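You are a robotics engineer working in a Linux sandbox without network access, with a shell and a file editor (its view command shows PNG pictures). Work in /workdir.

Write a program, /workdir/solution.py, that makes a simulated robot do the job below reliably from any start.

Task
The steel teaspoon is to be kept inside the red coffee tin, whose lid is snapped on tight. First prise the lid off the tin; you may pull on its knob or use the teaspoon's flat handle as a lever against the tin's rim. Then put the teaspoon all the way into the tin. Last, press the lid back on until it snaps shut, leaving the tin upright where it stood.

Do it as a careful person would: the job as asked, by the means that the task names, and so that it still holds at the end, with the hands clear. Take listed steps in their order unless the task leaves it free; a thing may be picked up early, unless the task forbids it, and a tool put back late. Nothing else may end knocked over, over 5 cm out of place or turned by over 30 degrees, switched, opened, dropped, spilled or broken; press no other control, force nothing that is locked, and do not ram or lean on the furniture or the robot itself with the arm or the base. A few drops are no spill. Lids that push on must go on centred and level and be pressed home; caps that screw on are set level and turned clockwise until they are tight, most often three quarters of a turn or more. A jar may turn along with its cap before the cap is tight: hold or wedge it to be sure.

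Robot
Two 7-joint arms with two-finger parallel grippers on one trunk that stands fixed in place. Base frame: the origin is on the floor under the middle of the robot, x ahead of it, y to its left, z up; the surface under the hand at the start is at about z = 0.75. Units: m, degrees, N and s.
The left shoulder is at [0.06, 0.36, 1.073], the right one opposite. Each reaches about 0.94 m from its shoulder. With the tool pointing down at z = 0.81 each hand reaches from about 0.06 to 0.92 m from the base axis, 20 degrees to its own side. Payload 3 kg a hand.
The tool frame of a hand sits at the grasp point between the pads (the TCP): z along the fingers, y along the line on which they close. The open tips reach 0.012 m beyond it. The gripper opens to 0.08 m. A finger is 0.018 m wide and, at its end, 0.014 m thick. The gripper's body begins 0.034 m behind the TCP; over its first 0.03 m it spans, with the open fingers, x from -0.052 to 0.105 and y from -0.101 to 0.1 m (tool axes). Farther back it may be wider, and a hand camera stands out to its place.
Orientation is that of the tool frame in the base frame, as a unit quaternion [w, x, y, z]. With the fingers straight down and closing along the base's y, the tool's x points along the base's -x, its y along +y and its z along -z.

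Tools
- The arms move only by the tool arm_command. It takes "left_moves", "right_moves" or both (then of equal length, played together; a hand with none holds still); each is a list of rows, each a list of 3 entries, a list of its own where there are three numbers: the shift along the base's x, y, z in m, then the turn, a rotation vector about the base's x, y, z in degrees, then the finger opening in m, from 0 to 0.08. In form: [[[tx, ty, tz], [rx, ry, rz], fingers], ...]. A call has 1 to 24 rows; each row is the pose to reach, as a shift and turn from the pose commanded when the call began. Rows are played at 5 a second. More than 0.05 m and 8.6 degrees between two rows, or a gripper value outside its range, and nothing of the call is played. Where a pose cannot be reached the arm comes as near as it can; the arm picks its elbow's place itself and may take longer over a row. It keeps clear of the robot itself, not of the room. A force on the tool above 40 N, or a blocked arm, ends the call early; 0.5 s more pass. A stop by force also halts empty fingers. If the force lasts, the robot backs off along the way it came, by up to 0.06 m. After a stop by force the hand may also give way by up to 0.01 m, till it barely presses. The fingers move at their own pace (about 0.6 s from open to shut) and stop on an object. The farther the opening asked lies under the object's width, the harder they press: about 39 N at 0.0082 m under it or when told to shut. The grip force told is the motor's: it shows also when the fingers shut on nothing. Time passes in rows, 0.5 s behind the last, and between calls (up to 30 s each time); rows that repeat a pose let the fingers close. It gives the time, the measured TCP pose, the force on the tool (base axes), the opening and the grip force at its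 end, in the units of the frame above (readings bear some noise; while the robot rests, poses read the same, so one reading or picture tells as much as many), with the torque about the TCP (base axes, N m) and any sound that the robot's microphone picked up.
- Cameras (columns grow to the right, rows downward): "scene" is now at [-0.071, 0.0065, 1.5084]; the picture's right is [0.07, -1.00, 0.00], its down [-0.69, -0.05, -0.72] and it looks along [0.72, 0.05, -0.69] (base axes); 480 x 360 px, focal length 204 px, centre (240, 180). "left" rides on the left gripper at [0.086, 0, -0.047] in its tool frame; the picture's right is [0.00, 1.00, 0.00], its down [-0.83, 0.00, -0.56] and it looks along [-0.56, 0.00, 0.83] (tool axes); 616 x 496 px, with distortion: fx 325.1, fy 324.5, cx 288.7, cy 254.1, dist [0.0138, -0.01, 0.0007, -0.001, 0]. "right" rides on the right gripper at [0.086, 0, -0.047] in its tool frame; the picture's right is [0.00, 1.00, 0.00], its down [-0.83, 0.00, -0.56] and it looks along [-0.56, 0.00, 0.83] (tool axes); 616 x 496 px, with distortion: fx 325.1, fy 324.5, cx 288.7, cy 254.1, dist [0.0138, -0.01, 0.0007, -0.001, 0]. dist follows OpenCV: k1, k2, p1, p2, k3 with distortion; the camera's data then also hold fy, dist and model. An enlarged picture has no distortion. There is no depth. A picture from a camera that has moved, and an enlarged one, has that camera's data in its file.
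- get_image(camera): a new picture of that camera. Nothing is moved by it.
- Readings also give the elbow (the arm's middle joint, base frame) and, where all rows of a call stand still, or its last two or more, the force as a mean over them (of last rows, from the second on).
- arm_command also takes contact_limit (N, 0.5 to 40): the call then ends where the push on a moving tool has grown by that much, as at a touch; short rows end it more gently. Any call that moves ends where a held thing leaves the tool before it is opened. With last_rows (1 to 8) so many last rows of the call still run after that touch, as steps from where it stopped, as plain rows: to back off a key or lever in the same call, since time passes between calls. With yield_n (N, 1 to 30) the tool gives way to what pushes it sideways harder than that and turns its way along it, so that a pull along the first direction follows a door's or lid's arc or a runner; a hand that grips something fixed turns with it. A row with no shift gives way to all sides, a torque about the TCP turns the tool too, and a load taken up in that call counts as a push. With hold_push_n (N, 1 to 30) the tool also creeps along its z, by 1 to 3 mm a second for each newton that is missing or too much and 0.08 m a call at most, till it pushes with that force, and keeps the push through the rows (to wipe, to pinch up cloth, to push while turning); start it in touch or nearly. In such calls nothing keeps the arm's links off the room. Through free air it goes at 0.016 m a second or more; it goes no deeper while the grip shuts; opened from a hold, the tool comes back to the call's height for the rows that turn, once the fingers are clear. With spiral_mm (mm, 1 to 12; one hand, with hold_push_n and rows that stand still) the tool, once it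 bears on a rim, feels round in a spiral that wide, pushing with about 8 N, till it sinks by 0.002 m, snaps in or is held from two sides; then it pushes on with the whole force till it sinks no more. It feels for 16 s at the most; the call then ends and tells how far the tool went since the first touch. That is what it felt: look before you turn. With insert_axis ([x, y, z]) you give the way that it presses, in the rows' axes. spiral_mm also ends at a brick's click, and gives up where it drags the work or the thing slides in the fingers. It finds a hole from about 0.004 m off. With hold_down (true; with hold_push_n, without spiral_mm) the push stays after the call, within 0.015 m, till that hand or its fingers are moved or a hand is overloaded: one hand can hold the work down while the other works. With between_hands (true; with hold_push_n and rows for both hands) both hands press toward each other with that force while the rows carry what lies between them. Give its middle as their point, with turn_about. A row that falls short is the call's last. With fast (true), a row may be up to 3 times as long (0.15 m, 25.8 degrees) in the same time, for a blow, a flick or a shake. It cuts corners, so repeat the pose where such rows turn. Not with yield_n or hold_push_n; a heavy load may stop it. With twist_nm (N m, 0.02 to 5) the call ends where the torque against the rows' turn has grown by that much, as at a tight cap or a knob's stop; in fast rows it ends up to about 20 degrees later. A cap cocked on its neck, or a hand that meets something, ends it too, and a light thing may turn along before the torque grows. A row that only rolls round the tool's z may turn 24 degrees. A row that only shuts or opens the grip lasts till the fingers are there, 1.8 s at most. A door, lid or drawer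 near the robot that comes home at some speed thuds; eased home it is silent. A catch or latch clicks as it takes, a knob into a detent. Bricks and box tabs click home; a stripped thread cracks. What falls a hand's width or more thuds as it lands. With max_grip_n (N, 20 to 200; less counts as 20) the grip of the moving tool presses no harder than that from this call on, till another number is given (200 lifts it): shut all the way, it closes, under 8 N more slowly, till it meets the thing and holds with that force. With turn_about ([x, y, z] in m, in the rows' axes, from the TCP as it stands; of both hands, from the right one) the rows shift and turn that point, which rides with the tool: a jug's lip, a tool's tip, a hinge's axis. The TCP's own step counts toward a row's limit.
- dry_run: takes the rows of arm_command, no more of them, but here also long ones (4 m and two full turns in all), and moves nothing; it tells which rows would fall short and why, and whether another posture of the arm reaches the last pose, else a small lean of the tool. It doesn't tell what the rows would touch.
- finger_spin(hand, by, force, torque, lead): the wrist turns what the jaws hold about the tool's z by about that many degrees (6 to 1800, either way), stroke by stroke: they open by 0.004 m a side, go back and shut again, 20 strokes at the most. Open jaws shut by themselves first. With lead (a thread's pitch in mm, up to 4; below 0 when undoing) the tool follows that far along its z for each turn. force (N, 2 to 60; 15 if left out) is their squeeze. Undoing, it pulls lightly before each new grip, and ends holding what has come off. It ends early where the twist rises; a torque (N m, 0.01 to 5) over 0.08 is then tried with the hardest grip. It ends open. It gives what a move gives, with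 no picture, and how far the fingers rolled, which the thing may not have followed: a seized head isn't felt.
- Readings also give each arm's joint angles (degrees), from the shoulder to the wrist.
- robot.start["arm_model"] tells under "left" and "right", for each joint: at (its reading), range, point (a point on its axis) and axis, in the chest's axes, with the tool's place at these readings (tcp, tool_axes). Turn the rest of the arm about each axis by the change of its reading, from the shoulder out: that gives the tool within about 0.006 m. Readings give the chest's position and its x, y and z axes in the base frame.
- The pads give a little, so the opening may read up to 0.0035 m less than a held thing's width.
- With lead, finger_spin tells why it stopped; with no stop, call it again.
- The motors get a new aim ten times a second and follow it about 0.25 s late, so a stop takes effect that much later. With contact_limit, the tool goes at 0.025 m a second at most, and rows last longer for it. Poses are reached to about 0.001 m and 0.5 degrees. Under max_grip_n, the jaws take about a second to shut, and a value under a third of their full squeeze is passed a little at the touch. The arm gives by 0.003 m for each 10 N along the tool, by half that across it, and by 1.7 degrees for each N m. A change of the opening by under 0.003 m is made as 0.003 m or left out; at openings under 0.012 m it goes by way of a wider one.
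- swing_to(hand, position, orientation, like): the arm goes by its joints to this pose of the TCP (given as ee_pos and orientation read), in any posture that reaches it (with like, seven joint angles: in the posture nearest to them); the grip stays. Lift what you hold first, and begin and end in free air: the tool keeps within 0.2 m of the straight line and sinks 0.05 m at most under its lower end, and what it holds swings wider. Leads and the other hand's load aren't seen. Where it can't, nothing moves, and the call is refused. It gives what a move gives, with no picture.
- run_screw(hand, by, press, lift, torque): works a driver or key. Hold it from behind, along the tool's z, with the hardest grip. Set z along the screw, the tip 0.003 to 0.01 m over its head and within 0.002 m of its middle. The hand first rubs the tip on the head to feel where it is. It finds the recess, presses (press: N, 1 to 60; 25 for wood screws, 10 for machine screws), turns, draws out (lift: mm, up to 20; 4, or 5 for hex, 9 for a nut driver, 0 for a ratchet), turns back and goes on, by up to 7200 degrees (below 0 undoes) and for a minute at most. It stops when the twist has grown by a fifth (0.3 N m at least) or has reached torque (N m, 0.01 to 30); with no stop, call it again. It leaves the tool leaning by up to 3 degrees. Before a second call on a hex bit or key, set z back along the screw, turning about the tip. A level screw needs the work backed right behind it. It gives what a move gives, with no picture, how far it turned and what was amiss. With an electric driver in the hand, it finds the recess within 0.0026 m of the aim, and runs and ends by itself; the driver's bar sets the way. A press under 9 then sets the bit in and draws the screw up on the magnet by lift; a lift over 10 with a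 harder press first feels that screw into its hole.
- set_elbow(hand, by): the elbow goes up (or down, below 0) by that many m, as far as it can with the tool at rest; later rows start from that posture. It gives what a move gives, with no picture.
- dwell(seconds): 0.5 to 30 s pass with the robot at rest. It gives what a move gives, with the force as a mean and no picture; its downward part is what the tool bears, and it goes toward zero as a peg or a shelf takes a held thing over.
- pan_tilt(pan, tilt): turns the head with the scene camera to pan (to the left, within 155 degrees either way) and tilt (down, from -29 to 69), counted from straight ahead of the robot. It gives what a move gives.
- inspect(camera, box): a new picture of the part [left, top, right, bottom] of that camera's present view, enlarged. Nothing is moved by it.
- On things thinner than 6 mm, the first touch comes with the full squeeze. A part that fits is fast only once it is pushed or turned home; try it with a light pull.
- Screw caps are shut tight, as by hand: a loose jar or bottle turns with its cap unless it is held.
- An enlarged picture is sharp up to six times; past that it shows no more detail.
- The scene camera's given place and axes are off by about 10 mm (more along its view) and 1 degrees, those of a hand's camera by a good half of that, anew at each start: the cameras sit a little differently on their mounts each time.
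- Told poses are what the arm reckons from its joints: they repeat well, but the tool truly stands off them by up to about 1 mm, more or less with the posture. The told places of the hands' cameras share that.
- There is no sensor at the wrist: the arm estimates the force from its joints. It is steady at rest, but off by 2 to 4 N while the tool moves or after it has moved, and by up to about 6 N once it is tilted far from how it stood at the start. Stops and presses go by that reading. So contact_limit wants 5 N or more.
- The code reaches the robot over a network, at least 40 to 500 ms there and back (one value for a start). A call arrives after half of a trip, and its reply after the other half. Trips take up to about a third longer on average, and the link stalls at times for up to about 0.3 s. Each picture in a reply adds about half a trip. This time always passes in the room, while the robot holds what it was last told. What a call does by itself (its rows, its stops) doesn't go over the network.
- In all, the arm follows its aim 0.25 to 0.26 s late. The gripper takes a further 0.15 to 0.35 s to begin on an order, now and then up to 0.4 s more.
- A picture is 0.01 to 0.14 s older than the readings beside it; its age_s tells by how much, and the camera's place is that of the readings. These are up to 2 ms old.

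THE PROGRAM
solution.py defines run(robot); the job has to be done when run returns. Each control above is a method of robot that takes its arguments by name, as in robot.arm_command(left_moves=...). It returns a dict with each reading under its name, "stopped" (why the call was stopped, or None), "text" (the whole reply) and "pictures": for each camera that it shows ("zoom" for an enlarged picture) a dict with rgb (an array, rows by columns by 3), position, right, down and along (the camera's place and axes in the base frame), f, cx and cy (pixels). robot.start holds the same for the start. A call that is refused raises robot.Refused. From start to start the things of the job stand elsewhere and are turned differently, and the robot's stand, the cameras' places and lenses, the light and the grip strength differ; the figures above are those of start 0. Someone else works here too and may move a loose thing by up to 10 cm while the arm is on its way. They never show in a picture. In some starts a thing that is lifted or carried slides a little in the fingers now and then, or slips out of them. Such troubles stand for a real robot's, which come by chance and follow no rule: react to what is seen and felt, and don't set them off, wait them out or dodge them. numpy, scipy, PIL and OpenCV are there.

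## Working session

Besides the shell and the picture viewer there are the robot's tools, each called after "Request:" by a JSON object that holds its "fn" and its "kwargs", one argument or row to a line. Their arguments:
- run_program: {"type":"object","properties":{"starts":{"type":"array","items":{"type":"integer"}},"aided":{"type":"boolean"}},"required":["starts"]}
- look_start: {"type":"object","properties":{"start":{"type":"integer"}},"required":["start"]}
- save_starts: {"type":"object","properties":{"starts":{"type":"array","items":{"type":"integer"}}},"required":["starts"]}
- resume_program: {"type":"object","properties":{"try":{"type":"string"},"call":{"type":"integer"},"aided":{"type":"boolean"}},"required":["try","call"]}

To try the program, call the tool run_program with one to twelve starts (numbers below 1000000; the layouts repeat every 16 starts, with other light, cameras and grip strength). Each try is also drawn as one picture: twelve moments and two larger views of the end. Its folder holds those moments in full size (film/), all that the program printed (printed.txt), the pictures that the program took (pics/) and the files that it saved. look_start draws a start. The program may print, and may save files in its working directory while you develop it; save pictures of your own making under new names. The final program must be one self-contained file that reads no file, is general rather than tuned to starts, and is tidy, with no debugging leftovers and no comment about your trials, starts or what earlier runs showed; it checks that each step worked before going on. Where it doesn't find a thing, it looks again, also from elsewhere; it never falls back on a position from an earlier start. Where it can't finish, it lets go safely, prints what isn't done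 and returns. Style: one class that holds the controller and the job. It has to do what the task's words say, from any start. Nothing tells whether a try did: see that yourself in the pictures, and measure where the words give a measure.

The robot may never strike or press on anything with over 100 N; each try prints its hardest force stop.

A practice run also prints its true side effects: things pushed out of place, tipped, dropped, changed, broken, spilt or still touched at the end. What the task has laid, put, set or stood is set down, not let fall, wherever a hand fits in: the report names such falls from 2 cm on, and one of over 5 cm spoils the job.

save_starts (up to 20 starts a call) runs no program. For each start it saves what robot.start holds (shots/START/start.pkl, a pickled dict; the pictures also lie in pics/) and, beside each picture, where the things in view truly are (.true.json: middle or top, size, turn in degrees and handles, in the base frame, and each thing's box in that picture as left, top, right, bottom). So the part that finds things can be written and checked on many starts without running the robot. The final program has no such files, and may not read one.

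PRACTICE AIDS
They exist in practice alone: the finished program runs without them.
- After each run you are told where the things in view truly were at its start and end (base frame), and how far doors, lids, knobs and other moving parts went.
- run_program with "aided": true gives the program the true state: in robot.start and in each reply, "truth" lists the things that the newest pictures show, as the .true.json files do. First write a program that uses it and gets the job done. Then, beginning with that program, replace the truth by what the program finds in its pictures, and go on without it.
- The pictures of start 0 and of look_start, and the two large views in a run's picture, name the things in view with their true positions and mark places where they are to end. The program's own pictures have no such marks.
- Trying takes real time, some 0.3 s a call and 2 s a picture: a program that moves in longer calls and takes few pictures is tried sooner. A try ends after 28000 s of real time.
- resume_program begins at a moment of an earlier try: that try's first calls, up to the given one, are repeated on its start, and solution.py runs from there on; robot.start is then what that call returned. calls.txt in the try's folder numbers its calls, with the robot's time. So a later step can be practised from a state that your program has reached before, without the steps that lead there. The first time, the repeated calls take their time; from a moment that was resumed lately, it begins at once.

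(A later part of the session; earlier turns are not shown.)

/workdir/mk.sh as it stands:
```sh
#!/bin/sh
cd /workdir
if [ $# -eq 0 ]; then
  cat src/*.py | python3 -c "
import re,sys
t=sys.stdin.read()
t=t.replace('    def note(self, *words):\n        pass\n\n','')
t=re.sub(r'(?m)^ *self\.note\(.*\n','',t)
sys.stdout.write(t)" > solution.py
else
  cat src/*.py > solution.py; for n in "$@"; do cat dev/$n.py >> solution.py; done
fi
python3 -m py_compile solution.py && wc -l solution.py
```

```bash
cd /workdir && ./mk.sh && wc -l solution.py && awk 'length>120' solution.py; grep -n note solution.py; sed -n 1,420p solution.py
```

```text
1251 solution.py
1251 solution.py
"""Keep the teaspoon in the coffee tin: pull the lid off, put the spoon in, press the lid shut.

The right hand works the lid and lowers the spoon into the tin; the left hand picks the spoon up
and passes it over, handle first. If the spoon lies too close to the tin, the open tin is slid
aside and later back. Things are found by fitting their shapes to the hand cameras' pictures.
A step that goes wrong raises RuntimeError and is begun again from a fresh look.
Lengths are in m, angles in degrees.
"""

import re
from collections import namedtuple
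from contextlib import suppress
from itertools import islice, product
from operator import itemgetter
from types import SimpleNamespace

import cv2
import numpy as np
from scipy.ndimage import maximum_filter
from scipy.spatial.transform import Rotation

LEFT, RIGHT = "left", "right"
SIDE = {LEFT: 1.0, RIGHT: -1.0}
OTHER = {LEFT: RIGHT, RIGHT: LEFT}
SHOULDER = {hand: np.array([0.06, 0.36 * side, 1.073]) for hand, side in SIDE.items()}
X, Y, UP = np.eye(3)
DOWN = np.diag([-1.0, 1.0, -1.0])  # the tool pointing down, its camera toward the robot
HOME, HOME_JOINTS = np.array([0.42, 0.0, 0.05]), [0, -25, 0, 136, 0, 68, 0]  # a hand's rest, from its shoulder
TABLE = 0.75
CRUISE = TABLE + 0.23  # the TCP crosses over the tin at this height
WORK_AREA = np.array([[0.40, -0.65], [1.05, 0.65]])
EMPTY = 0.0006  # fingers that shut farther than this hold nothing
HIDDEN = 20.0  # the warmth given to pixels in which the tin or the lid hides the table
SLIPPED = "the held thing left the tool"

# Round parts as (radius, height) profiles. The lid's heights count from the edge of its skirt.
TIN_RADIUS, TIN_HEIGHT, LID_RADIUS = 0.0526, 0.135, 0.0547
PROFILES = {
    "tin": [(0.0498, 0.0), (0.0518, 0.0006), (TIN_RADIUS, 0.002), (TIN_RADIUS, TIN_HEIGHT)],
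    "mouth": [(TIN_RADIUS, TIN_HEIGHT)],
    "lid": [(LID_RADIUS, 0.0), (LID_RADIUS, 0.0168), (0.0512, 0.0206), (0.035, 0.0245), (0.015, 0.026)],
    "knob": [(0.005, 0.031), (0.0105, 0.0363), (0.0105, 0.0422), (0.007, 0.044)],
}
SEAT = 0.121  # height of the shut lid over the tin's foot
KNOB_GRIP, KNOB_TOP = 0.0425, 0.044

# The lying spoon as (place along it toward the bowl, half width, height).
SPOON = np.array([
    (-66, 4.3, 2.5), (-58, 4.4, 2.2), (-50, 4.4, 2.2), (-40, 4.0, 3.5), (-30, 3.6, 5.5),
    (-20, 3.0, 7.5), (-10, 2.6, 9.7), (0, 2.2, 11.5), (10, 2.0, 13.3), (19, 2.0, 14.5),
    (30, 9.0, 11.0), (37, 13.0, 11.0), (45, 14.3, 11.0), (55, 13.0, 11.0), (63, 9.5, 11.0),
    (67, 5.5, 11.0)]) / 1000
SPOON_PARTS = 10, 16  # the rows at which the handle and the bowl end
SPOON_END, SPOON_MID = 0.07, 0.007  # half its length and half its height
HANDLE_GRIP = 0.011  # the right hand takes the spoon this far from the handle's end
SPOON_REACH = 2 * SPOON_END - HANDLE_GRIP

# One finger in the tool frame, y counted from its pad: sharp edges, and corners that enclose it.
FINGER_EDGES = np.array([
    [(8, 2, 9.4), (8, 12, 9.4)], [(9, 13.8, 6), (9, 13.8, -5)], [(9, 16.5, -9), (10.5, 24.2, -22)],
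    [(9, 8, -6.4), (9, 3, -6.4)], [(9, 8.9, 6), (9, 8.9, -5)]]) / 1000
PAD_SPOTS = np.array([(9, 7.9, 6), (9, 7.9, 2), (9, 7.9, -2), (9, 7.9, -5), (8, 3, 8.4), (8, 7, 8.4)]) / 1000
PAD_BORDERS = PAD_SPOTS + 0.0024 * np.array([Y, Y, Y, Y, UP, UP])
FINGER_HULL = np.array([(x, y, z) for x in (-11, 11) for y, z in (
    (-1.5, 12), (15.5, 12), (27.5, -22), (27.5, -36), (6, -36), (-1.5, -8))]) / 1000

# The hand's body as boxes in the tool frame (gripper, camera, wrist), and the camera's place.
HAND_BOXES = [
    ((-32, -104, -100), (32, 104, -34)), ((-52, -28, -80), (105, 28, -34)), ((-65, -65, -200), (65, 65, -100))]
HAND = np.array([point for low, high in HAND_BOXES for point in product(
    *(np.linspace(a, b, (b - a) // 22 + 2) for a, b in zip(low, high)))]) / 1000
FINGERTIP = np.array(list(product((-9, 9), (0, 14), [12]))) / 1000
CAMERA = np.array([0.086, 0.0, -0.047])

Grasp = namedtuple("Grasp", "hand place axes opening way_in cost")


def unit(vector):
    return vector / np.linalg.norm(vector, axis=-1, keepdims=True)


def wrap(angle):
    return (angle + 180) % 360 - 180


def bearing(angle):
    """The level unit vector, or vectors, at this angle from the base's x."""
    angle = np.radians(angle)
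    return np.stack([np.cos(angle), np.sin(angle), 0 * angle], -1)


def heading(vector):
    return np.degrees(np.arctan2(vector[1], vector[0]))


def angle_between(a, b):
    return np.degrees(np.arctan2(np.linalg.norm(np.cross(a, b)), a @ b))


def apart(a, b):
    """Distance as seen from above."""
    return np.linalg.norm((a - b)[..., :2], axis=-1)


def at_height(point, z):
    return np.array([point[0], point[1], z])


def in_work_area(point):
    return bool(np.all((WORK_AREA[0] < point[:2]) & (point[:2] < WORK_AREA[1])))


def turn(vector):
    return Rotation.from_rotvec(vector, degrees=True).as_matrix()


def turn_between(a, b):
    """The rotation, as a vector, that takes the axes a to b."""
    return Rotation.from_matrix(b @ a.T).as_rotvec(degrees=True)


def turn_vector(a, b):
    """The shortest rotation, as a vector, that takes the direction a to b."""
    axis = np.cross(a, b)
    return angle_between(a, b) * (unit(axis) if axis.any() else X)


def attitude(spin, lean=0.0):
    """The tool's axes: fingers down, leaning away from the camera's side, spun about the vertical."""
    return turn(spin * UP) @ turn(-lean * Y) @ DOWN


def lathe(part, origin, axis=UP):
    """Points on the surface of a round part."""
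    profile = np.array(PROFILES[part])
    rings = profile[:, :1, None] * bearing(np.arange(0, 360, 3.0)) + profile[:, 1:, None] * UP
    return origin + rings.reshape(-1, 3) @ turn(turn_vector(UP, axis)).T


def on_fingers(points, opening):
    """Tool-frame places, on either finger, of points given for one of them."""
    points = points + opening / 2 * Y
    return np.stack([points, points * [1, -1, 1]])


def lid_points(lid):
    return np.vstack([lathe("lid", *lid), lathe("knob", *lid)])


def spoon_points(spoon):
    return spoon[0] + np.outer(np.linspace(-SPOON_END, SPOON_END, 9), spoon[1])


def sample(image, pixels):
    """The image's values at these pixels; NaN outside it."""
    flat = pixels.reshape(-1, 2).astype(np.float32)
    grid = np.resize(flat, (len(flat) // 1024 + 1, 1024, 2))
    values = cv2.remap(image, grid, None, cv2.INTER_LINEAR, borderValue=(np.nan,) * 4)
    return values.reshape(grid.size // 2, -1)[:len(flat)].reshape(pixels.shape[:-1] + image.shape[2:])


def depth_in(polygon, pixels):
    """How many pixels inside the polygon these points lie; negative outside."""
    return np.array([cv2.pointPolygonTest(polygon, pixel, True) for pixel in map(tuple, pixels.tolist())])


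class TinJob:
    def __init__(self, robot):
        self.robot = robot
        self.reading = robot.start
        self.opening = {hand: self.width(hand) for hand in SIDE}  # as last asked for
        self.load = dict.fromkeys(SIDE)  # what each hand holds, and how
        self.mount = {hand: np.zeros(6) for hand in SIDE}
        self.table_colour = {}
        self.table_edge = None  # how far ahead the table begins
        self.views = []
        self.tin = None  # the middle of its foot
        self.tin_home = None  # where it stood when it was opened
        self.lid = None  # the middle of its skirt's edge, and the direction of its knob
        self.spoon = None  # its middle, and the direction of its bowl
        self.shut = True
        self.spoon_lifted = False
        self.vain_grasps = []  # tried since a hand last got hold of something
        self.first_shots = {hand: self.develop(hand, robot.start["pictures"][hand]) for hand in SIDE}

    # ------------------------------------------------------------------ moving

    def call(self, tool, **arguments):
        """Use one of the robot's tools, and take in the readings and sounds that it reports."""
        reply = getattr(self.robot, tool)(**arguments)
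        for sound in re.findall(r"\b(pop|snap)\b", " ".join(re.findall(r"heard:.*", reply["text"]))):
            self.shut = sound == "snap"
        if "left_ee_pos" in reply:
            self.reading = reply
            self.follow_loads()
        return reply

    def follow_loads(self):
        """Move what the hands hold along with them, and notice when it is gone."""
        for hand, load in self.load.items():
            if load:
                place, axes = self.pose(hand)
                setattr(self, load.name, (place + axes @ load.pose[0], axes @ load.pose[1]))
                if self.width(hand) < EMPTY or f"({hand} hand): {SLIPPED}" in str(self.reading["stopped"]):
                    self.load[hand] = None
                    raise RuntimeError(f"the {load.name} slipped out of the {hand} hand")

    def pose(self, hand):
        w, x, y, z = self.reading[hand + "_orientation"]
        return np.array(self.reading[hand + "_ee_pos"]), Rotation.from_quat([x, y, z, w]).as_matrix()

    def width(self, hand):
        return self.reading[hand + "_grip_width"]

    def is_near(self, hand, place, axes, distance, angle):
        here, turned = self.pose(hand)
        return np.linalg.norm(here - place) < distance and np.linalg.norm(turn_between(turned, axes)) < angle

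    @staticmethod
    def outward(hand, place):
        return heading(place - SHOULDER[hand])

    def posture(self, hand, place, axes):
        """Split an orientation into a lean (a rotation vector) and a spin within the wrist's range."""
        lean = turn_vector(-UP, axes[:, 2])
        middle = self.outward(hand, place) - 45 * SIDE[hand]
        return lean, middle + wrap(heading(-turn(-lean) @ axes[:, 0]) - middle)

    def reaches(self, hand, place, axes):
        fingers = axes[:, 2]
        wrist = place - 0.207 * fingers - SHOULDER[hand]
        wrist -= 0.088 * unit(wrist - (wrist @ fingers) * fingers)
        spin = self.posture(hand, place, axes)[1] - self.outward(hand, place) + 45 * SIDE[hand]
        return np.linalg.norm(wrist) < 0.705 and abs(spin) < 160

    def lean_to_reach(self, hand, place):
        """The least outward lean with which the hand gets to this place, and over it."""
        for lean in range(0, 41, 2):
            axes = attitude(self.outward(hand, place), lean)
            if self.reaches(hand, place, axes) and self.reaches(hand, at_height(place, CRUISE), axes):
                return lean
        raise RuntimeError(f"the {hand} hand does not reach that far")

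    def line(self, hand, start, end, step):
        """Poses on the straight way from one pose to another, both included."""
        (lean, spin), (end_lean, end_spin) = self.posture(hand, *start), self.posture(hand, *end)
        sweep = np.linalg.norm(end_lean - lean) + abs(end_spin - spin)
        count = int(max(np.linalg.norm(end[0] - start[0]) / step, sweep / 8)) + 1
        return [(start[0] + t * (end[0] - start[0]),
                 turn(lean + t * (end_lean - lean)) @ attitude(spin + t * (end_spin - spin)))
                for t in np.linspace(0, 1, count + 1)]

    def follow(self, hand, poses, step, touch=None):
        """Go through poses in straight lines. With touch (N), stop on contact and tell whether there was one."""
        path = [self.pose(hand)]
        for pose in poses:
            path += self.line(hand, path[-1], pose, step)[1:]
        for first in range(0, len(path) - 1, 20):
            start, start_axes = path[first]
            rows = [[(place - start).tolist(), turn_between(start_axes, axes).tolist(), self.opening[hand]]
                    for place, axes in path[first + 1:first + 21]]
            limit = {"contact_limit": touch} if touch else {}
            stopped = self.call("arm_command", **{hand + "_moves": rows}, **limit)["stopped"]
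            if stopped and SLIPPED in stopped:  # late word of a slip that the fingers had shown already
                return self.follow(hand, poses, step, touch)
            if stopped and touch:
                return True
            if stopped:
                raise RuntimeError(f"the {hand} arm was stopped")
        if not self.is_near(hand, *poses[-1], 0.012, 5):
            raise RuntimeError(f"the {hand} hand fell short of its pose")
        return False

    def move(self, hand, place, axes=None, opening=None, step=0.04, touch=None):
        if opening is not None and not self.load[hand]:
            self.opening[hand] = opening
        return self.follow(hand, [(place, self.pose(hand)[1] if axes is None else axes)], step, touch)

    def travel(self, hand, place, axes, opening=None, height=CRUISE):
        """Go to a pose by way of a height that clears the things on the table."""
        self.make_way(hand)
        here = self.pose(hand)[0]
        if here[2] < height - 0.005:
            self.move(hand, at_height(here, height), step=0.03)
        self.move(hand, at_height(place, max(height, place[2])), axes, opening)
        if place[2] < height:
            self.move(hand, place, axes, step=0.03)

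    def carry(self, hand, place, axes):
        """Take a load to a pose, no higher than it takes to clear what stands in the way."""
        def clear_height(at, turned):
            free = (z for z in np.arange(at[2], CRUISE, 0.02) if self.has_room(hand, at_height(at, z), turned, 0.03))
            return next(free, max(at[2], CRUISE))

        self.make_way(hand)
        line = self.line(hand, self.pose(hand), (place, axes), 0.03)
        heights = maximum_filter([clear_height(*pose) for pose in line], 3)
        heights = np.minimum(np.maximum.accumulate(heights), np.maximum.accumulate(heights[::-1])[::-1])
        self.follow(hand, [(at_height(at, z), turned) for (at, turned), z in zip(line, heights)] + line[-1:], 0.035)

    def make_way(self, hand):
        """Before a long move: take the other hand away if it is empty, and unwind this arm if need be."""
        if not self.load[OTHER[hand]]:
            self.rest(OTHER[hand])
        if self.is_wound(hand):
            self.rest(hand)

    def is_wound(self, hand):
        """Whether the shoulder or the forearm has turned far toward the end of its range."""
        joints = self.reading[hand + "_joint angles"]
        return abs(joints[0]) > 60 or abs(joints[4]) > 120

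    def rest(self, hand):
        """Take a hand up and out of the way."""
        here, home = self.pose(hand)[0], SHOULDER[hand] + HOME
        height = CRUISE + 0.07 * bool(self.load[hand])
        if np.linalg.norm(here - home) > 0.02:
            if here[2] < height - 0.005:
                self.move(hand, at_height(here, height), step=0.03)
            self.move(hand, home, DOWN, 0.04)
        if self.is_wound(hand):
            with suppress(self.robot.Refused):
                self.call("swing_to", hand=hand, position=home.tolist(), orientation=[0, 0, 1, 0], like=HOME_JOINTS)

    def set_fingers(self, hand, opening):
        self.opening[hand] = opening
        self.call("arm_command", **{hand + "_moves": [[[0, 0, 0], [0, 0, 0], opening]] * 5})

    def grip(self, hand, name, least, most, foot=None):
        """Shut the fingers, and make sure by their opening that they hold the thing.

        foot is the point on which the thing, turned as it is now, would rest on the table.
        """
        before = self.opening[hand]
        self.set_fingers(hand, 0.0)
        if not least < self.width(hand) < most:
            self.set_fingers(hand, before)
            raise RuntimeError(f"the {hand} hand did not get the {name}")
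        pose = self.in_tool(hand, getattr(self, name))
        footing = None if foot is None else self.in_tool(hand, (foot, UP))
        self.load[hand] = SimpleNamespace(name=name, pose=pose, footing=footing)
        self.vain_grasps = []

    def in_tool(self, hand, pose):
        """A point and a direction in the hand's tool frame."""
        place, axes = self.pose(hand)
        return (pose[0] - place) @ axes, pose[1] @ axes

    def holders(self, name):
        return [hand for hand, load in self.load.items() if load and load.name == name]

    def release(self, hand, opening):
        self.load[hand] = None
        self.set_fingers(hand, opening)

    # ------------------------------------------------------------------ free space

    def fits(self, hand, place, axes, opening, target=None):
        """Whether the hand reaches this pose and has room there."""
        return (self.reaches(hand, place, axes) and self.reaches(hand, at_height(place, CRUISE), axes)
                and self.has_room(hand, place, axes, opening, target))

    def has_room(self, hand, place, axes, opening, target=None):
        """Whether the hand and its load are clear, in this pose, of all but the target."""
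        body = place + HAND @ axes.T
        if body[:, 2].min() < TABLE + 0.008:
            return False
        if load := self.load[hand]:
            shape = lathe("lid", *load.pose)[::4] if load.name == "lid" else spoon_points(load.pose)
            body = np.vstack([body, place + shape @ axes.T - 0.01 * UP])
        fingers = place + on_fingers(FINGER_HULL, opening).reshape(-1, 3) @ axes.T
        return not self.collides(np.vstack([body, fingers]), target) and self.is_clear(body[body[:, 2] < TABLE + 0.11])

    def collides(self, points, target=None, margin=0.008):
        return any(np.any((apart(points, centre) < radius + margin) & (points[:, 2] < top + 0.006))
                   for thing, centre, radius, top in self.obstacles() if thing != target)

    def obstacles(self):
        """The job's things that stand or lie about, as upright cylinders."""
        yield "tin", self.tin, TIN_RADIUS, TABLE + TIN_HEIGHT
        if not self.holders("lid"):
            yield "lid", self.lid[0] + 0.01 * self.lid[1], LID_RADIUS + 0.003, lid_points(self.lid)[:, 2].max()

    def work_spot(self, y=0.12):
        """A place that both hands reach, well in from the table's edge."""
        return np.array([self.table_edge + 0.22, y, TABLE])

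    def free_spots(self, near, radius):
        """Yield places with bare table this far around them, the nearest first; then tighter ones."""
        xs, ys = np.arange(self.table_edge + 0.14, 0.9, 0.02), np.arange(-0.4, 0.41, 0.02)
        spots = np.array(list(product(xs, ys, [TABLE])))
        disc = np.vstack([share * bearing(np.arange(0, 360, 15)) for share in (0.1, 0.4, 0.7, 1)])
        taken = [(centre, size) for _, centre, size, _ in self.obstacles()] + [(self.tin_home, TIN_RADIUS)]
        if self.spoon and not self.holders("spoon"):
            taken.append((self.spoon[0], SPOON_END + 0.03))
        for room, spot in product((radius, 0.7 * radius), spots[np.argsort(apart(spots, near))]):
            if all(apart(spot, centre) > room + size for centre, size in taken) and self.is_clear(spot + room * disc):
                yield spot

    # ------------------------------------------------------------------ cameras

    def develop(self, hand, picture):
        """Bundle a hand camera's picture with the hand's pose and three maps that compare it with the table.

        red is 0 on the table and over 0.15 on the tin; warm is 1 on the table and low on steel and on red.
        """
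        r, g, b = cv2.GaussianBlur(picture["rgb"].astype(np.float32), (0, 0), 0.8).transpose(2, 0, 1)
        red = (r - 2 * g + np.minimum(r, b)) / (r + g + b + 15)
        warm = (r - b) / (r + b + 10)
        light = np.maximum(np.maximum(r, g), b)
        table_red, table_warm, table_light = self.table_colour.setdefault(
            hand, [np.median(values[100:350]) for values in (red, warm, light)])
        red -= table_red
        return SimpleNamespace(
            hand=hand, tool=self.pose(hand), width=self.width(hand),
            red=red, warm=warm / table_warm * (1 - 5 * (red - 0.05).clip(0, 0.2)), light=light / table_light,
            position=np.array(picture["position"]),
            axes=np.column_stack([picture["right"], picture["down"], picture["along"]]),
            focal=np.array([picture["f"], picture.get("fy", picture["f"])]),
            centre=np.array([picture["cx"], picture["cy"]]) - 0.5,
```

```bash
cd /workdir && sed -n 420,840p solution.py
```

```text
            centre=np.array([picture["cx"], picture["cy"]]) - 0.5,
            dist=np.array(picture.get("dist", np.zeros(5))))

    def camera(self, shot):
        """The camera's place and axes, corrected for how it sits on its mount."""
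        mount = self.mount[shot.hand]
        return shot.position + shot.axes @ mount[:3], shot.axes @ turn(mount[3:])

    def project(self, shot, points):
        place, axes = self.camera(shot)
        seen = (points - place) @ axes
        x, y = np.moveaxis(seen[..., :2] / np.maximum(seen[..., 2:], 0.005), -1, 0)
        k1, k2, p1, p2, k3 = shot.dist
        square = np.minimum(x * x + y * y, 2.5)
        radial = 1 + square * (k1 + square * (k2 + square * k3))
        return shot.centre + shot.focal * np.stack([
            x * radial + 2 * p1 * x * y + p2 * (square + 2 * x * x),
            y * radial + 2 * p2 * x * y + p1 * (square + 2 * y * y)], -1)

    def point_under(self, shot, pixel, z):
        """The point at height z that this pixel shows; also for many pixels."""
        place, axes = self.camera(shot)
        ray = (pixel - shot.centre) / shot.focal @ axes[:, :2].T + axes[:, 2]
        return place + ray * (z - place[2]) / np.minimum(ray[..., 2:], -1e-3)

    def polygon(self, shot, points):
        return cv2.convexHull(self.project(shot, points).clip(-5000, 5000).astype(np.float32))

    @staticmethod
    def fingers(shot, points):
        return shot.tool[0] + on_fingers(points, shot.width) @ shot.tool[1].T

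    def cover(self, shot, shapes):
        """A mask of the pixels on which these convex shapes show."""
        mask = np.zeros(shot.red.shape, np.uint8)
        for points in shapes:
            cv2.fillConvexPoly(mask, self.polygon(shot, points).astype(np.int32), 1)
        return mask > 0

    def survey(self, shot):
        """Blank out the fingers, and remember where the picture shows bare table or floor."""
        fingers = self.cover(shot, self.fingers(shot, FINGER_HULL))
        shot.red[fingers] = shot.warm[fingers] = np.nan
        ahead = self.point_under(shot, np.dstack(np.indices(shot.red.shape)[::-1]), TABLE)[..., 0]
        floor = (ahead < self.table_edge + 0.01) & (shot.light < 0.7) & np.isfinite(shot.red)
        table = (abs(shot.red) < 0.06) & (abs(shot.warm - 1) < 0.28) & (shot.light > 0.45)
        bare = cv2.morphologyEx((table | floor).astype(np.uint8), cv2.MORPH_CLOSE, np.ones((7, 7)))
        shot.bare = cv2.erode(bare, np.ones((5, 5)))
        self.views.append(SimpleNamespace(**{**vars(shot), "red": None, "warm": None, "light": None}))
        return shot

    def photograph(self, hand):
        return self.develop(hand, self.call("get_image", camera=hand)["pictures"][hand])

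    def look(self, hand):
        return self.survey(self.photograph(hand))

    def is_clear(self, points):
        """Whether no unknown thing is at these points: some picture has shown bare table through all but one."""
        points = points[points[:, 0] > self.table_edge + 0.01]
        for _, centre, radius, _ in self.obstacles():
            points = points[apart(points, centre) > radius + 0.025]
        for view in self.views:
            if len(points) > 1:
                points = points[sample(view.bare, self.project(view, points)) == 0]
        return len(points) <= 1

    # ------------------------------------------------------------------ fitting shapes to edges

    def finger_edges(self, shot):
        """Points on the fingers' edges, with normals in the picture that point to the lighter side."""
        finger, mirrored = self.fingers(shot, FINGER_EDGES)
        ends = np.concatenate([finger, mirrored[:, ::-1]])
        points = np.linspace(ends[:, 0], ends[:, 1], 5, axis=1)
        normals = unit(np.gradient(self.project(shot, points), axis=1)[..., ::-1] * [1, -1])
        return points.reshape(-1, 3), normals.reshape(-1, 2)

    def silhouette(self, shot, points):
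        """Evenly spread points on a convex part's outline, with outward normals in the picture."""
        pixels = self.project(shot, points)
        corners = cv2.convexHull(pixels.astype(np.float32), returnPoints=False).ravel()
        corners = np.append(corners, corners[0])
        way = np.append(0, np.linalg.norm(np.diff(pixels[corners], axis=0), axis=1).cumsum())
        stops = np.linspace(0, way[-1], int(np.clip(way[-1] / 5, 16, 240)), endpoint=False)
        points = np.column_stack([np.interp(stops, way, column) for column in points[corners].T])
        pixels = self.project(shot, points)
        return points, unit((np.roll(pixels, -1, 0) - np.roll(pixels, 1, 0))[:, ::-1] * [1, -1] + 1e-9)

    def parts(self, shot, tin, lid):
        """Surface points of the parts that this picture can show, by name."""
        parts = {}
        if tin is not None:
            parts.update(tin=lathe("tin", tin), mouth=lathe("mouth", tin))
        if lid is not None:
            parts["lid"] = lathe("lid", *lid)
            if (self.camera(shot)[0] - lid[0]) @ lid[1] > KNOB_TOP:
                parts["knob"] = lathe("knob", *lid)
        return parts

    def outlines(self, shot, tin, lid):
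        """Yield each part's border between red and not red, with normals that point out of the red."""
        parts = self.parts(shot, tin, lid)
        polygons = {name: self.polygon(shot, points) for name, points in parts.items()}
        for name, points in parts.items():
            points, normals = self.silhouette(shot, points)
            pixels = self.project(shot, points)
            parent = {"mouth": "tin", "knob": "lid"}.get(name)
            keep = depth_in(polygons[parent], pixels) > 3 if parent else np.full(len(points), True)
            if name == "knob":
                keep &= (points - lid[0]) @ lid[1] > PROFILES["knob"][1][1] - 0.0005
            else:
                for other in polygons.keys() - {name, parent} - ({"mouth"} if name == "lid" else set()):
                    keep &= depth_in(polygons[other], pixels) < -3
            yield name, points[keep], normals[keep] * (-1 if parent else 1)

    def edge_gaps(self, shot, name, points, normals, reach):
        """Pixels along each normal to the sharpest edge within reach; NaN where there is none."""
        steps = np.arange(-reach - 1, reach + 1.1, 0.25)
        pixels = self.project(shot, points)[:, None] + steps[:, None] * normals[:, None]
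        values = sample(shot.light, pixels) * -0.4 if name == "fingers" else sample(shot.red, pixels)
        fall = np.nan_to_num(values[:, :-8] - values[:, 8:])
        best = fall.argmax(1)
        found = (fall.max(1) > 0.04) & (best > 0) & (best < fall.shape[1] - 1)
        return np.where(found, steps[4:-4][best], np.nan)

    def fit(self, shots, tin=None, lid=None, reaches=(12, 8, 5, 3, 3, 2),
            tin_play=0.0, lid_play=0.0, lid_tilt=0.0, mount=False):
        """Move the tin, the lid and the camera's mount, each by about its play, onto the pictured edges.

        While the tin is shut its lid moves along with it. Returns the tin and the lid.
        """
        hand = shots[0].hand
        play = np.repeat([tin_play, 0, lid_play, lid_tilt, 0.008 * mount, 0.6 * mount], [2, 1, 3, 3, 3, 3])
        moved = np.append(np.zeros(9), self.mount[hand])
        for reach in reaches:
            rows, gaps = [], []
            for shot in shots:
                place, axes = self.camera(shot)
                fingers = [("fingers", *self.finger_edges(shot))] if mount else []
                for name, points, normals in [*self.outlines(shot, tin, lid), *fingers]:
                    nudged = self.project(shot, points[:, None] + 1e-5 * np.eye(3))
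                    slope = np.einsum("nij,nj->ni", nudged - self.project(shot, points)[:, None], normals) / 1e-5
                    row = np.zeros((len(points), 15))
                    row[:, :3] = slope * (name in ("tin", "mouth") or (self.shut and name != "fingers"))
                    if name in ("lid", "knob"):
                        row[:, 3:9] = np.hstack([slope, np.radians(np.cross(points - lid[0], slope))])
                    row[:, 9:] = -np.hstack([slope @ axes, np.radians(np.cross(points - place, slope) @ axes)])
                    rows.append(row * play)
                    gaps.append(self.edge_gaps(shot, name, points, normals, reach))
            rows, gaps = np.vstack(rows), np.concatenate(gaps)
            rows, gaps = rows[np.isfinite(gaps)], gaps[np.isfinite(gaps)]
            step = np.zeros(15)
            for _ in range(6):
                weights = 0.3 / (1 + ((gaps - rows @ step) / (0.3 * reach)) ** 2)
                step = np.linalg.solve((rows.T * weights) @ rows + np.eye(15),
                                       (rows.T * weights) @ gaps - moved / np.maximum(play, 1e-9) * (play > 0))
            step *= play
            moved += step
            self.mount[hand] = moved[9:].copy()
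            if tin is not None:
                tin = tin + step[:3]
            if lid is not None:
                lid = lid[0] + self.shut * step[:3] + step[3:6], turn(step[6:9]) @ lid[1]
        return tin, lid

    def calibrate(self, shots):
        """Find how a hand's camera sits on its mount, from where its pictures show the fingers."""
        shifts = np.array(list(product(range(-15, 16), repeat=3))) * [0.001, 0.001, 0.002]
        contrast = np.zeros(len(shifts))
        for shot in shots:
            points = self.fingers(shot, np.stack([PAD_SPOTS, PAD_BORDERS]))
            pixels = self.project(shot, points - (shifts @ shot.axes.T)[:, None, None, None])
            pad, border = np.moveaxis(sample(np.log(shot.light + 0.1), pixels), 2, 0)
            black = np.log(np.percentile(shot.light, 1) + 0.1)
            darkness = (border - pad).clip(0, 0.6) - 0.7 * (pad - black).clip(0.3, 1)
            contrast += np.nan_to_num(darkness, nan=-0.3).mean((1, 2))
        self.mount[shots[0].hand] = np.append(shifts[contrast.argmax()], np.zeros(3))
        self.fit(shots, reaches=(7, 5, 4, 3, 3, 2.5), mount=True)

    # ------------------------------------------------------------------ spotting things in one picture

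    def spot_table_edge(self, shots):
        """How far ahead the pictures cease to show the dark floor."""
        xs, ys = np.arange(0.3, 0.6, 0.005), np.arange(-0.4, 0.41, 0.02)
        grid = np.array(list(product(xs, ys, [TABLE]))).reshape(len(xs), -1, 3)
        light = np.hstack([sample(shot.light, self.project(shot, grid)) for shot in shots])
        return xs[(light < 0.7).sum(1) > 0.5 * np.isfinite(light).sum(1)].max(initial=xs[0])

    def likeness(self, shot, names, tin, lid):
        """How well the picture's red agrees with the named parts standing there: 1 at best."""
        polygons = {part: (self.polygon(shot, points) / 2).round().astype(np.int32)
                    for part, points in self.parts(shot, tin, lid).items()}
        red = shot.red[::2, ::2]
        labels = np.zeros(red.shape, np.uint8)  # 1 around the parts, 2 on them, 3 on the knob
        area = min(cv2.contourArea(polygons[name]) for name in names)
        cv2.polylines(labels, [polygons[name] for name in names], True, 1, int(np.clip(np.sqrt(area) / 4, 4, 30)))
        for part, polygon in polygons.items():
            cv2.fillConvexPoly(labels, polygon, 2 if part in names else 3 * (part == "knob" and "lid" in names))
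        chosen = (labels > 0) & np.isfinite(red)
        counts = np.bincount(labels[chosen], minlength=4)
        redness = ((red[chosen] - 0.05) / 0.1).clip(0, 1)
        _, around, body, knob = np.bincount(labels[chosen], redness, 4) / counts.clip(1)
        if counts[2] < (0.4 if "lid" in names else 0.04) * area or counts[1] < 30:
            return 0.0
        return body - around - max(knob - 0.5, 0)

    def red_patches(self, shot, known=()):
        """Middles of the picture's sizeable red patches outside the known parts, the largest first."""
        mask = (shot.red > 0.14) & ~self.cover(shot, known)
        mask = cv2.morphologyEx(mask.astype(np.uint8), cv2.MORPH_OPEN, np.ones((7, 7)))
        _, _, stats, middles = cv2.connectedComponentsWithStats(mask)
        order = [i for i in np.argsort(-stats[:, cv2.CC_STAT_AREA]) if i and stats[i, cv2.CC_STAT_AREA] > 300]
        return [middles[i] for i in order if in_work_area(self.point_under(shot, middles[i], TABLE + 0.03))][:4]

    def spot_tin(self, shot):
        """The tin's foot, or None."""
        def lid_on(tin):
            return (tin + SEAT * UP, UP) if self.shut else self.lid

        def likeness(tin):
            return self.likeness(shot, ["tin", "lid"] if self.shut else ["tin"], tin, lid_on(tin))

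        def fitted(tin):
            return self.fit([shot], tin, lid_on(tin), tin_play=0.05)[0]

        if self.tin is not None and likeness(tin := fitted(self.tin)) > 0.8:
            return tin
        known = [] if self.shut else [lid_points(self.lid)]
        guesses = [at_height(self.point_under(shot, pixel, TABLE + height), TABLE) + shift
                   for pixel in self.red_patches(shot, known) for height in (0.04, 0.08, 0.12)
                   for shift in (0 * X, *0.02 * bearing(np.arange(0, 360, 60)))]
        guesses = sorted(guesses, key=likeness)[-3:] + [self.tin] * (self.tin is not None)
        best = max(map(fitted, guesses), key=likeness, default=None)
        return best if best is not None and likeness(best) > 0.65 else None

    def spot_lid(self, shot):
        """The lid's place and axis, or None: lying on the table any way up or, seen from above, on the tin."""
        def likeness(lid):
            return self.likeness(shot, ["lid"], self.tin, lid)

        def plausibility(lid):
            afloat = abs(lid_points(lid)[:, 2].min() - TABLE) * (apart(lid[0], self.tin) > TIN_RADIUS)
            return likeness(lid) - 5 * afloat

        guesses = [self.lid]
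        patches = self.red_patches(shot, [lathe("tin", self.tin)])
        for tilt, ways in ((0, 1), (45, 8), (90, 12), (150, 8), (180, 1)):
            axes = [turn(tilt * way) @ UP for way in bearing(np.arange(ways) * 360 / ways)]
            height = TABLE - lid_points((0 * X, axes[0]))[:, 2].min() + 0.011 * axes[0][2]
            lying = [(self.point_under(shot, pixel, height) - 0.011 * axis, axis) for pixel in patches for axis in axes]
            guesses += sorted(lying, key=likeness)[-2:]
        if apart(shot.position, self.tin) < TIN_RADIUS:
            shifts = product(np.arange(-0.048, 0.05, 0.008), repeat=2)
            guesses += sorted(((self.tin + [x, y, TIN_HEIGHT], UP) for x, y in shifts), key=likeness)[-2:]
        fitted = [self.fit([shot], self.tin, lid, lid_play=0.01, lid_tilt=10)[1] for lid in guesses]
        best = max(fitted, key=plausibility)
        return best if plausibility(best) > 0.6 else None

    def spoon_sections(self, shot, spoons):
        """The picture's warmth at five points across each section of these lying spoons.

        A spoon is a row of x, y, yaw and side (-1 if it lies upside down). The outer two points lie
        beside the spoon, and the last two sections beyond its ends.
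        """
        along, half, height = SPOON.T
        across = np.column_stack([-half - 0.005, -0.6 * half, 0 * half, 0.6 * half, half + 0.005])
        local = np.stack(np.broadcast_arrays(along[:, None], across, height[:, None]), -1)
        ends = [[(sign * (SPOON_END + 0.005), y, z) for y in (-0.009, -0.002, 0, 0.002, 0.009)]
                for sign, z in ((-1, height[0]), (1, height[-1]))]
        x, y, yaw, side = spoons.T
        frames = np.stack([bearing(yaw), bearing(yaw + 90), np.outer(side, UP)], 1)
        points = (np.concatenate([local, ends]) - SPOON_MID * UP) @ frames[:, None]
        middles = np.column_stack([x, y, np.full(len(x), TABLE + SPOON_MID)])
        return sample(shot.warm, self.project(shot, points + middles[:, None, None]))

    def spoon_likeness(self, shot, spoons):
        """How clearly each of these spoons stands out from the table: 1 at best."""
        warm = self.spoon_sections(shot, spoons)
        table = np.minimum(warm[..., :1], warm[..., 4:])
        warm[warm > HIDDEN / 10] = np.nan
        contrast = ((table - warm[..., 1:4]) / (0.55 * np.maximum(table, 0.5))).clip(0, 1).mean(-1)
        handle, bowl, beyond = (np.nansum(part, 1) / np.isfinite(part).sum(1).clip(0.6 * part.shape[1])
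                                for part in np.split(contrast, SPOON_PARTS, 1))
        return np.sqrt(handle * bowl) - 0.15 * beyond - 0.03 * (spoons[:, 3] < 0)

    def spoon_lies_still(self, shot):
        """Whether little table shows where the spoon's handle and bowl were, give or take a few mm."""
        middle, bowl = self.spoon
        xs, ys = middle[:2, None] + np.linspace(-0.003, 0.003, 5)
        warm = self.spoon_sections(shot, np.array(list(product(xs, ys, [heading(bowl)], (1, -1)))))
        bare = [(part > 0.75).sum((1, 2)) / np.isfinite(part).sum((1, 2)).clip(6)
                for part in np.split(warm[..., 1:4], SPOON_PARTS, 1)[:2]]
        return np.max(bare, 0).min() < 0.55

    def spoon_bowls(self, shot):
        """Places on the table where the picture shows a blot of about the size of the spoon's bowl."""
        grid = np.array(list(product(*(np.arange(*span, 0.004) for span in WORK_AREA.T), [TABLE + SPOON_MID])))
        grid = grid[apart(grid, shot.position) < 1.7 * (shot.position[2] - TABLE)]  # not at a grazing angle
        ring = bearing(np.arange(0, 360, 45))
        inside, around = (sample(shot.warm, self.project(shot, grid[:, None] + size * ring)) for size in (0.007, 0.028))
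        blot = np.nan_to_num(np.sort(np.nan_to_num(around))[:, 3:4] - inside).clip(0, 0.6).mean(1)
        bowls = []
        for i in np.argsort(-blot)[:1500]:
            if blot[i] > 0.15 and len(bowls) < 60 and all(apart(grid[i], bowl) > 0.011 for bowl in bowls):
                bowls.append(grid[i])
        return bowls

    def spot_spoon(self, shot):
        """The lying spoon's middle and the direction of its bowl, or None."""
        def best_of(spoons):
            scores = self.spoon_likeness(shot, spoons)
            return scores.max(), spoons[scores.argmax()]

        def refined(spoon):
            for size in (4, 3, 2, 2, 1, 1, 1, 0.5, 0.5):
                score, spoon = best_of(spoon + size * moves)
            return score, spoon

        hidden = self.cover(shot, self.parts(shot, self.tin, self.lid).values())
        shot.warm[hidden | (maximum_filter(hidden, 15) & (shot.red > 0.12))] = HIDDEN
        moves = np.array(list(product((0, -0.001, 0.001), (0, -0.001, 0.001), (0, -1, 1), [0])))
        yaws = np.arange(-180, 180, 2.0)
        fan = np.column_stack([-0.047 * bearing(yaws)[:, :2], yaws, 0 * yaws])
        guesses = [best_of(fan + [x, y, 0, side]) for x, y, _ in self.spoon_bowls(shot) for side in (1, -1)]
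        finalists = [refined(spoon) for _, spoon in sorted(guesses, key=itemgetter(0))[-10:]]
        score, spoon = max(finalists, key=itemgetter(0), default=(0, None))
        if score < 0.75:
            return None
        middle, bowl, ring = at_height(spoon, TABLE), bearing(spoon[2]), bearing(np.arange(0, 360, 45))
        outline = middle + SPOON_MID * UP + np.vstack([-0.066 * bowl + 0.012 * ring, 0.05 * bowl + 0.026 * ring])
        shot.bare[self.cover(shot, [outline])] = 1  # it lies too low to be in the way
        return middle, bowl

    def spoon_shows_in_tin(self, shot):
        """Whether a narrow dark shape lies across the tin's light bottom."""
        spots = np.array(list(product(np.arange(-0.04, 0.04, 0.001), np.arange(-0.04, 0.04, 0.001), [0.002])))
        around = cv2.morphologyEx(shot.light, cv2.MORPH_CLOSE, cv2.getStructuringElement(cv2.MORPH_ELLIPSE, (25, 25)))
        pixels = self.project(shot, self.tin + spots[apart(spots, 0) < 0.04])
        return np.mean(sample(shot.light, pixels) < 0.7 * sample(around, pixels)) > 0.025

    # ------------------------------------------------------------------ searching

    def search(self, name, spot, last, hands):
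        """Look for a thing where it last was, then all over the table with either hand."""
        lookouts = [(hands[0], last)] * (last is not None)
        lookouts += [(hand, np.array([x, SIDE[hand] * y, TABLE]))
                     for y, hand, x in product((0.07, 0.35), hands, (0.8, 0.5))]
        for hand, target in lookouts:
            spin = self.outward(hand, target)
            distance = np.clip(apart(target, SHOULDER[hand]) - 0.06, 0.38, 0.68)
            self.travel(hand, at_height(SHOULDER[hand] + distance * bearing(spin), TABLE + 0.34), attitude(spin), 0.06)
            found = spot(self.look(hand))
            if found is not None:
                return found
        found = None if self.tin is None or self.load[RIGHT] else spot(self.look_down_on_tin())
        if found is None:
            raise RuntimeError(f"the {name} is nowhere to be seen")
        return found

    def look_down_on_tin(self):
        """A picture from straight above the tin, the camera turned to the far side."""
        axes = attitude(self.outward(RIGHT, self.tin) + 180, -32)
        place = self.tin + 0.32 * UP - axes @ CAMERA
        while not self.reaches(RIGHT, place, axes) and apart(place, self.tin) < 0.1:
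            place -= 0.01 * unit(place - SHOULDER[RIGHT])
        self.travel(RIGHT, place, axes, 0.06, height=CRUISE + 0.02)
        return self.look(RIGHT)

    def find_tin(self):
        self.place_tin(self.search("tin", self.spot_tin, self.tin, (RIGHT, LEFT)))

    def place_tin(self, tin):
        self.tin = tin
        if self.shut:
            self.lid = tin + SEAT * UP, UP

    def find_lid(self):
        if not self.shut:
            on_tin = apart(self.lid[0], self.tin) < 0.1 and self.spot_lid(self.look_down_on_tin())
            self.lid = on_tin or self.search("lid", self.spot_lid, self.lid[0], (RIGHT, LEFT))

    def find_spoon(self):
        self.spoon = self.search("spoon", self.spot_spoon, self.spoon and self.spoon[0], (LEFT, RIGHT))

    def check_tin(self, shot):
        """Bring the tin's place up to date; returns how far that moved it."""
        tin = self.spot_tin(shot)
        if tin is None:
            raise RuntimeError("the tin is not where it was")
        shift = apart(tin, self.tin)
        self.place_tin(tin)
        return shift

    def check_lid(self, shot):
        """Bring the lid's pose up to date, whether it is on the tin, in a hand or on the table."""
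        if self.shut:
            self.check_tin(shot)
        elif holders := self.holders("lid"):
            self.lid = self.fit([shot], self.tin, self.lid, (30, 20, 12, 8, 5, 3, 3, 2), lid_play=0.003, lid_tilt=5)[1]
            self.load[holders[0]].pose = self.in_tool(holders[0], self.lid)
        elif lid := self.spot_lid(shot):
            self.lid = lid
        else:
            raise RuntimeError("the lid is not where it was")

    def check_spoon(self, shot):
        whole = shot.tool[0][2] > TABLE + 0.05  # from lower down, part of it is hidden
        if spoon := whole and self.spot_spoon(shot):
            self.spoon = spoon
        elif not self.spoon_lies_still(shot):
            raise RuntimeError("the spoon is not where it was")

    # ------------------------------------------------------------------ picking up and setting down

    def grasp_cost(self, grasp):
        """A grasp costs more for each one like it that was tried in vain."""
        return grasp.cost + 210 * sum(
            vain.hand == grasp.hand and apart(vain.place, grasp.place) < 0.015
            and np.linalg.norm(turn_between(vain.axes, grasp.axes)) < 40 for vain in self.vain_grasps)

    def best_grasp(self, name, grasps, limit=np.inf):
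```

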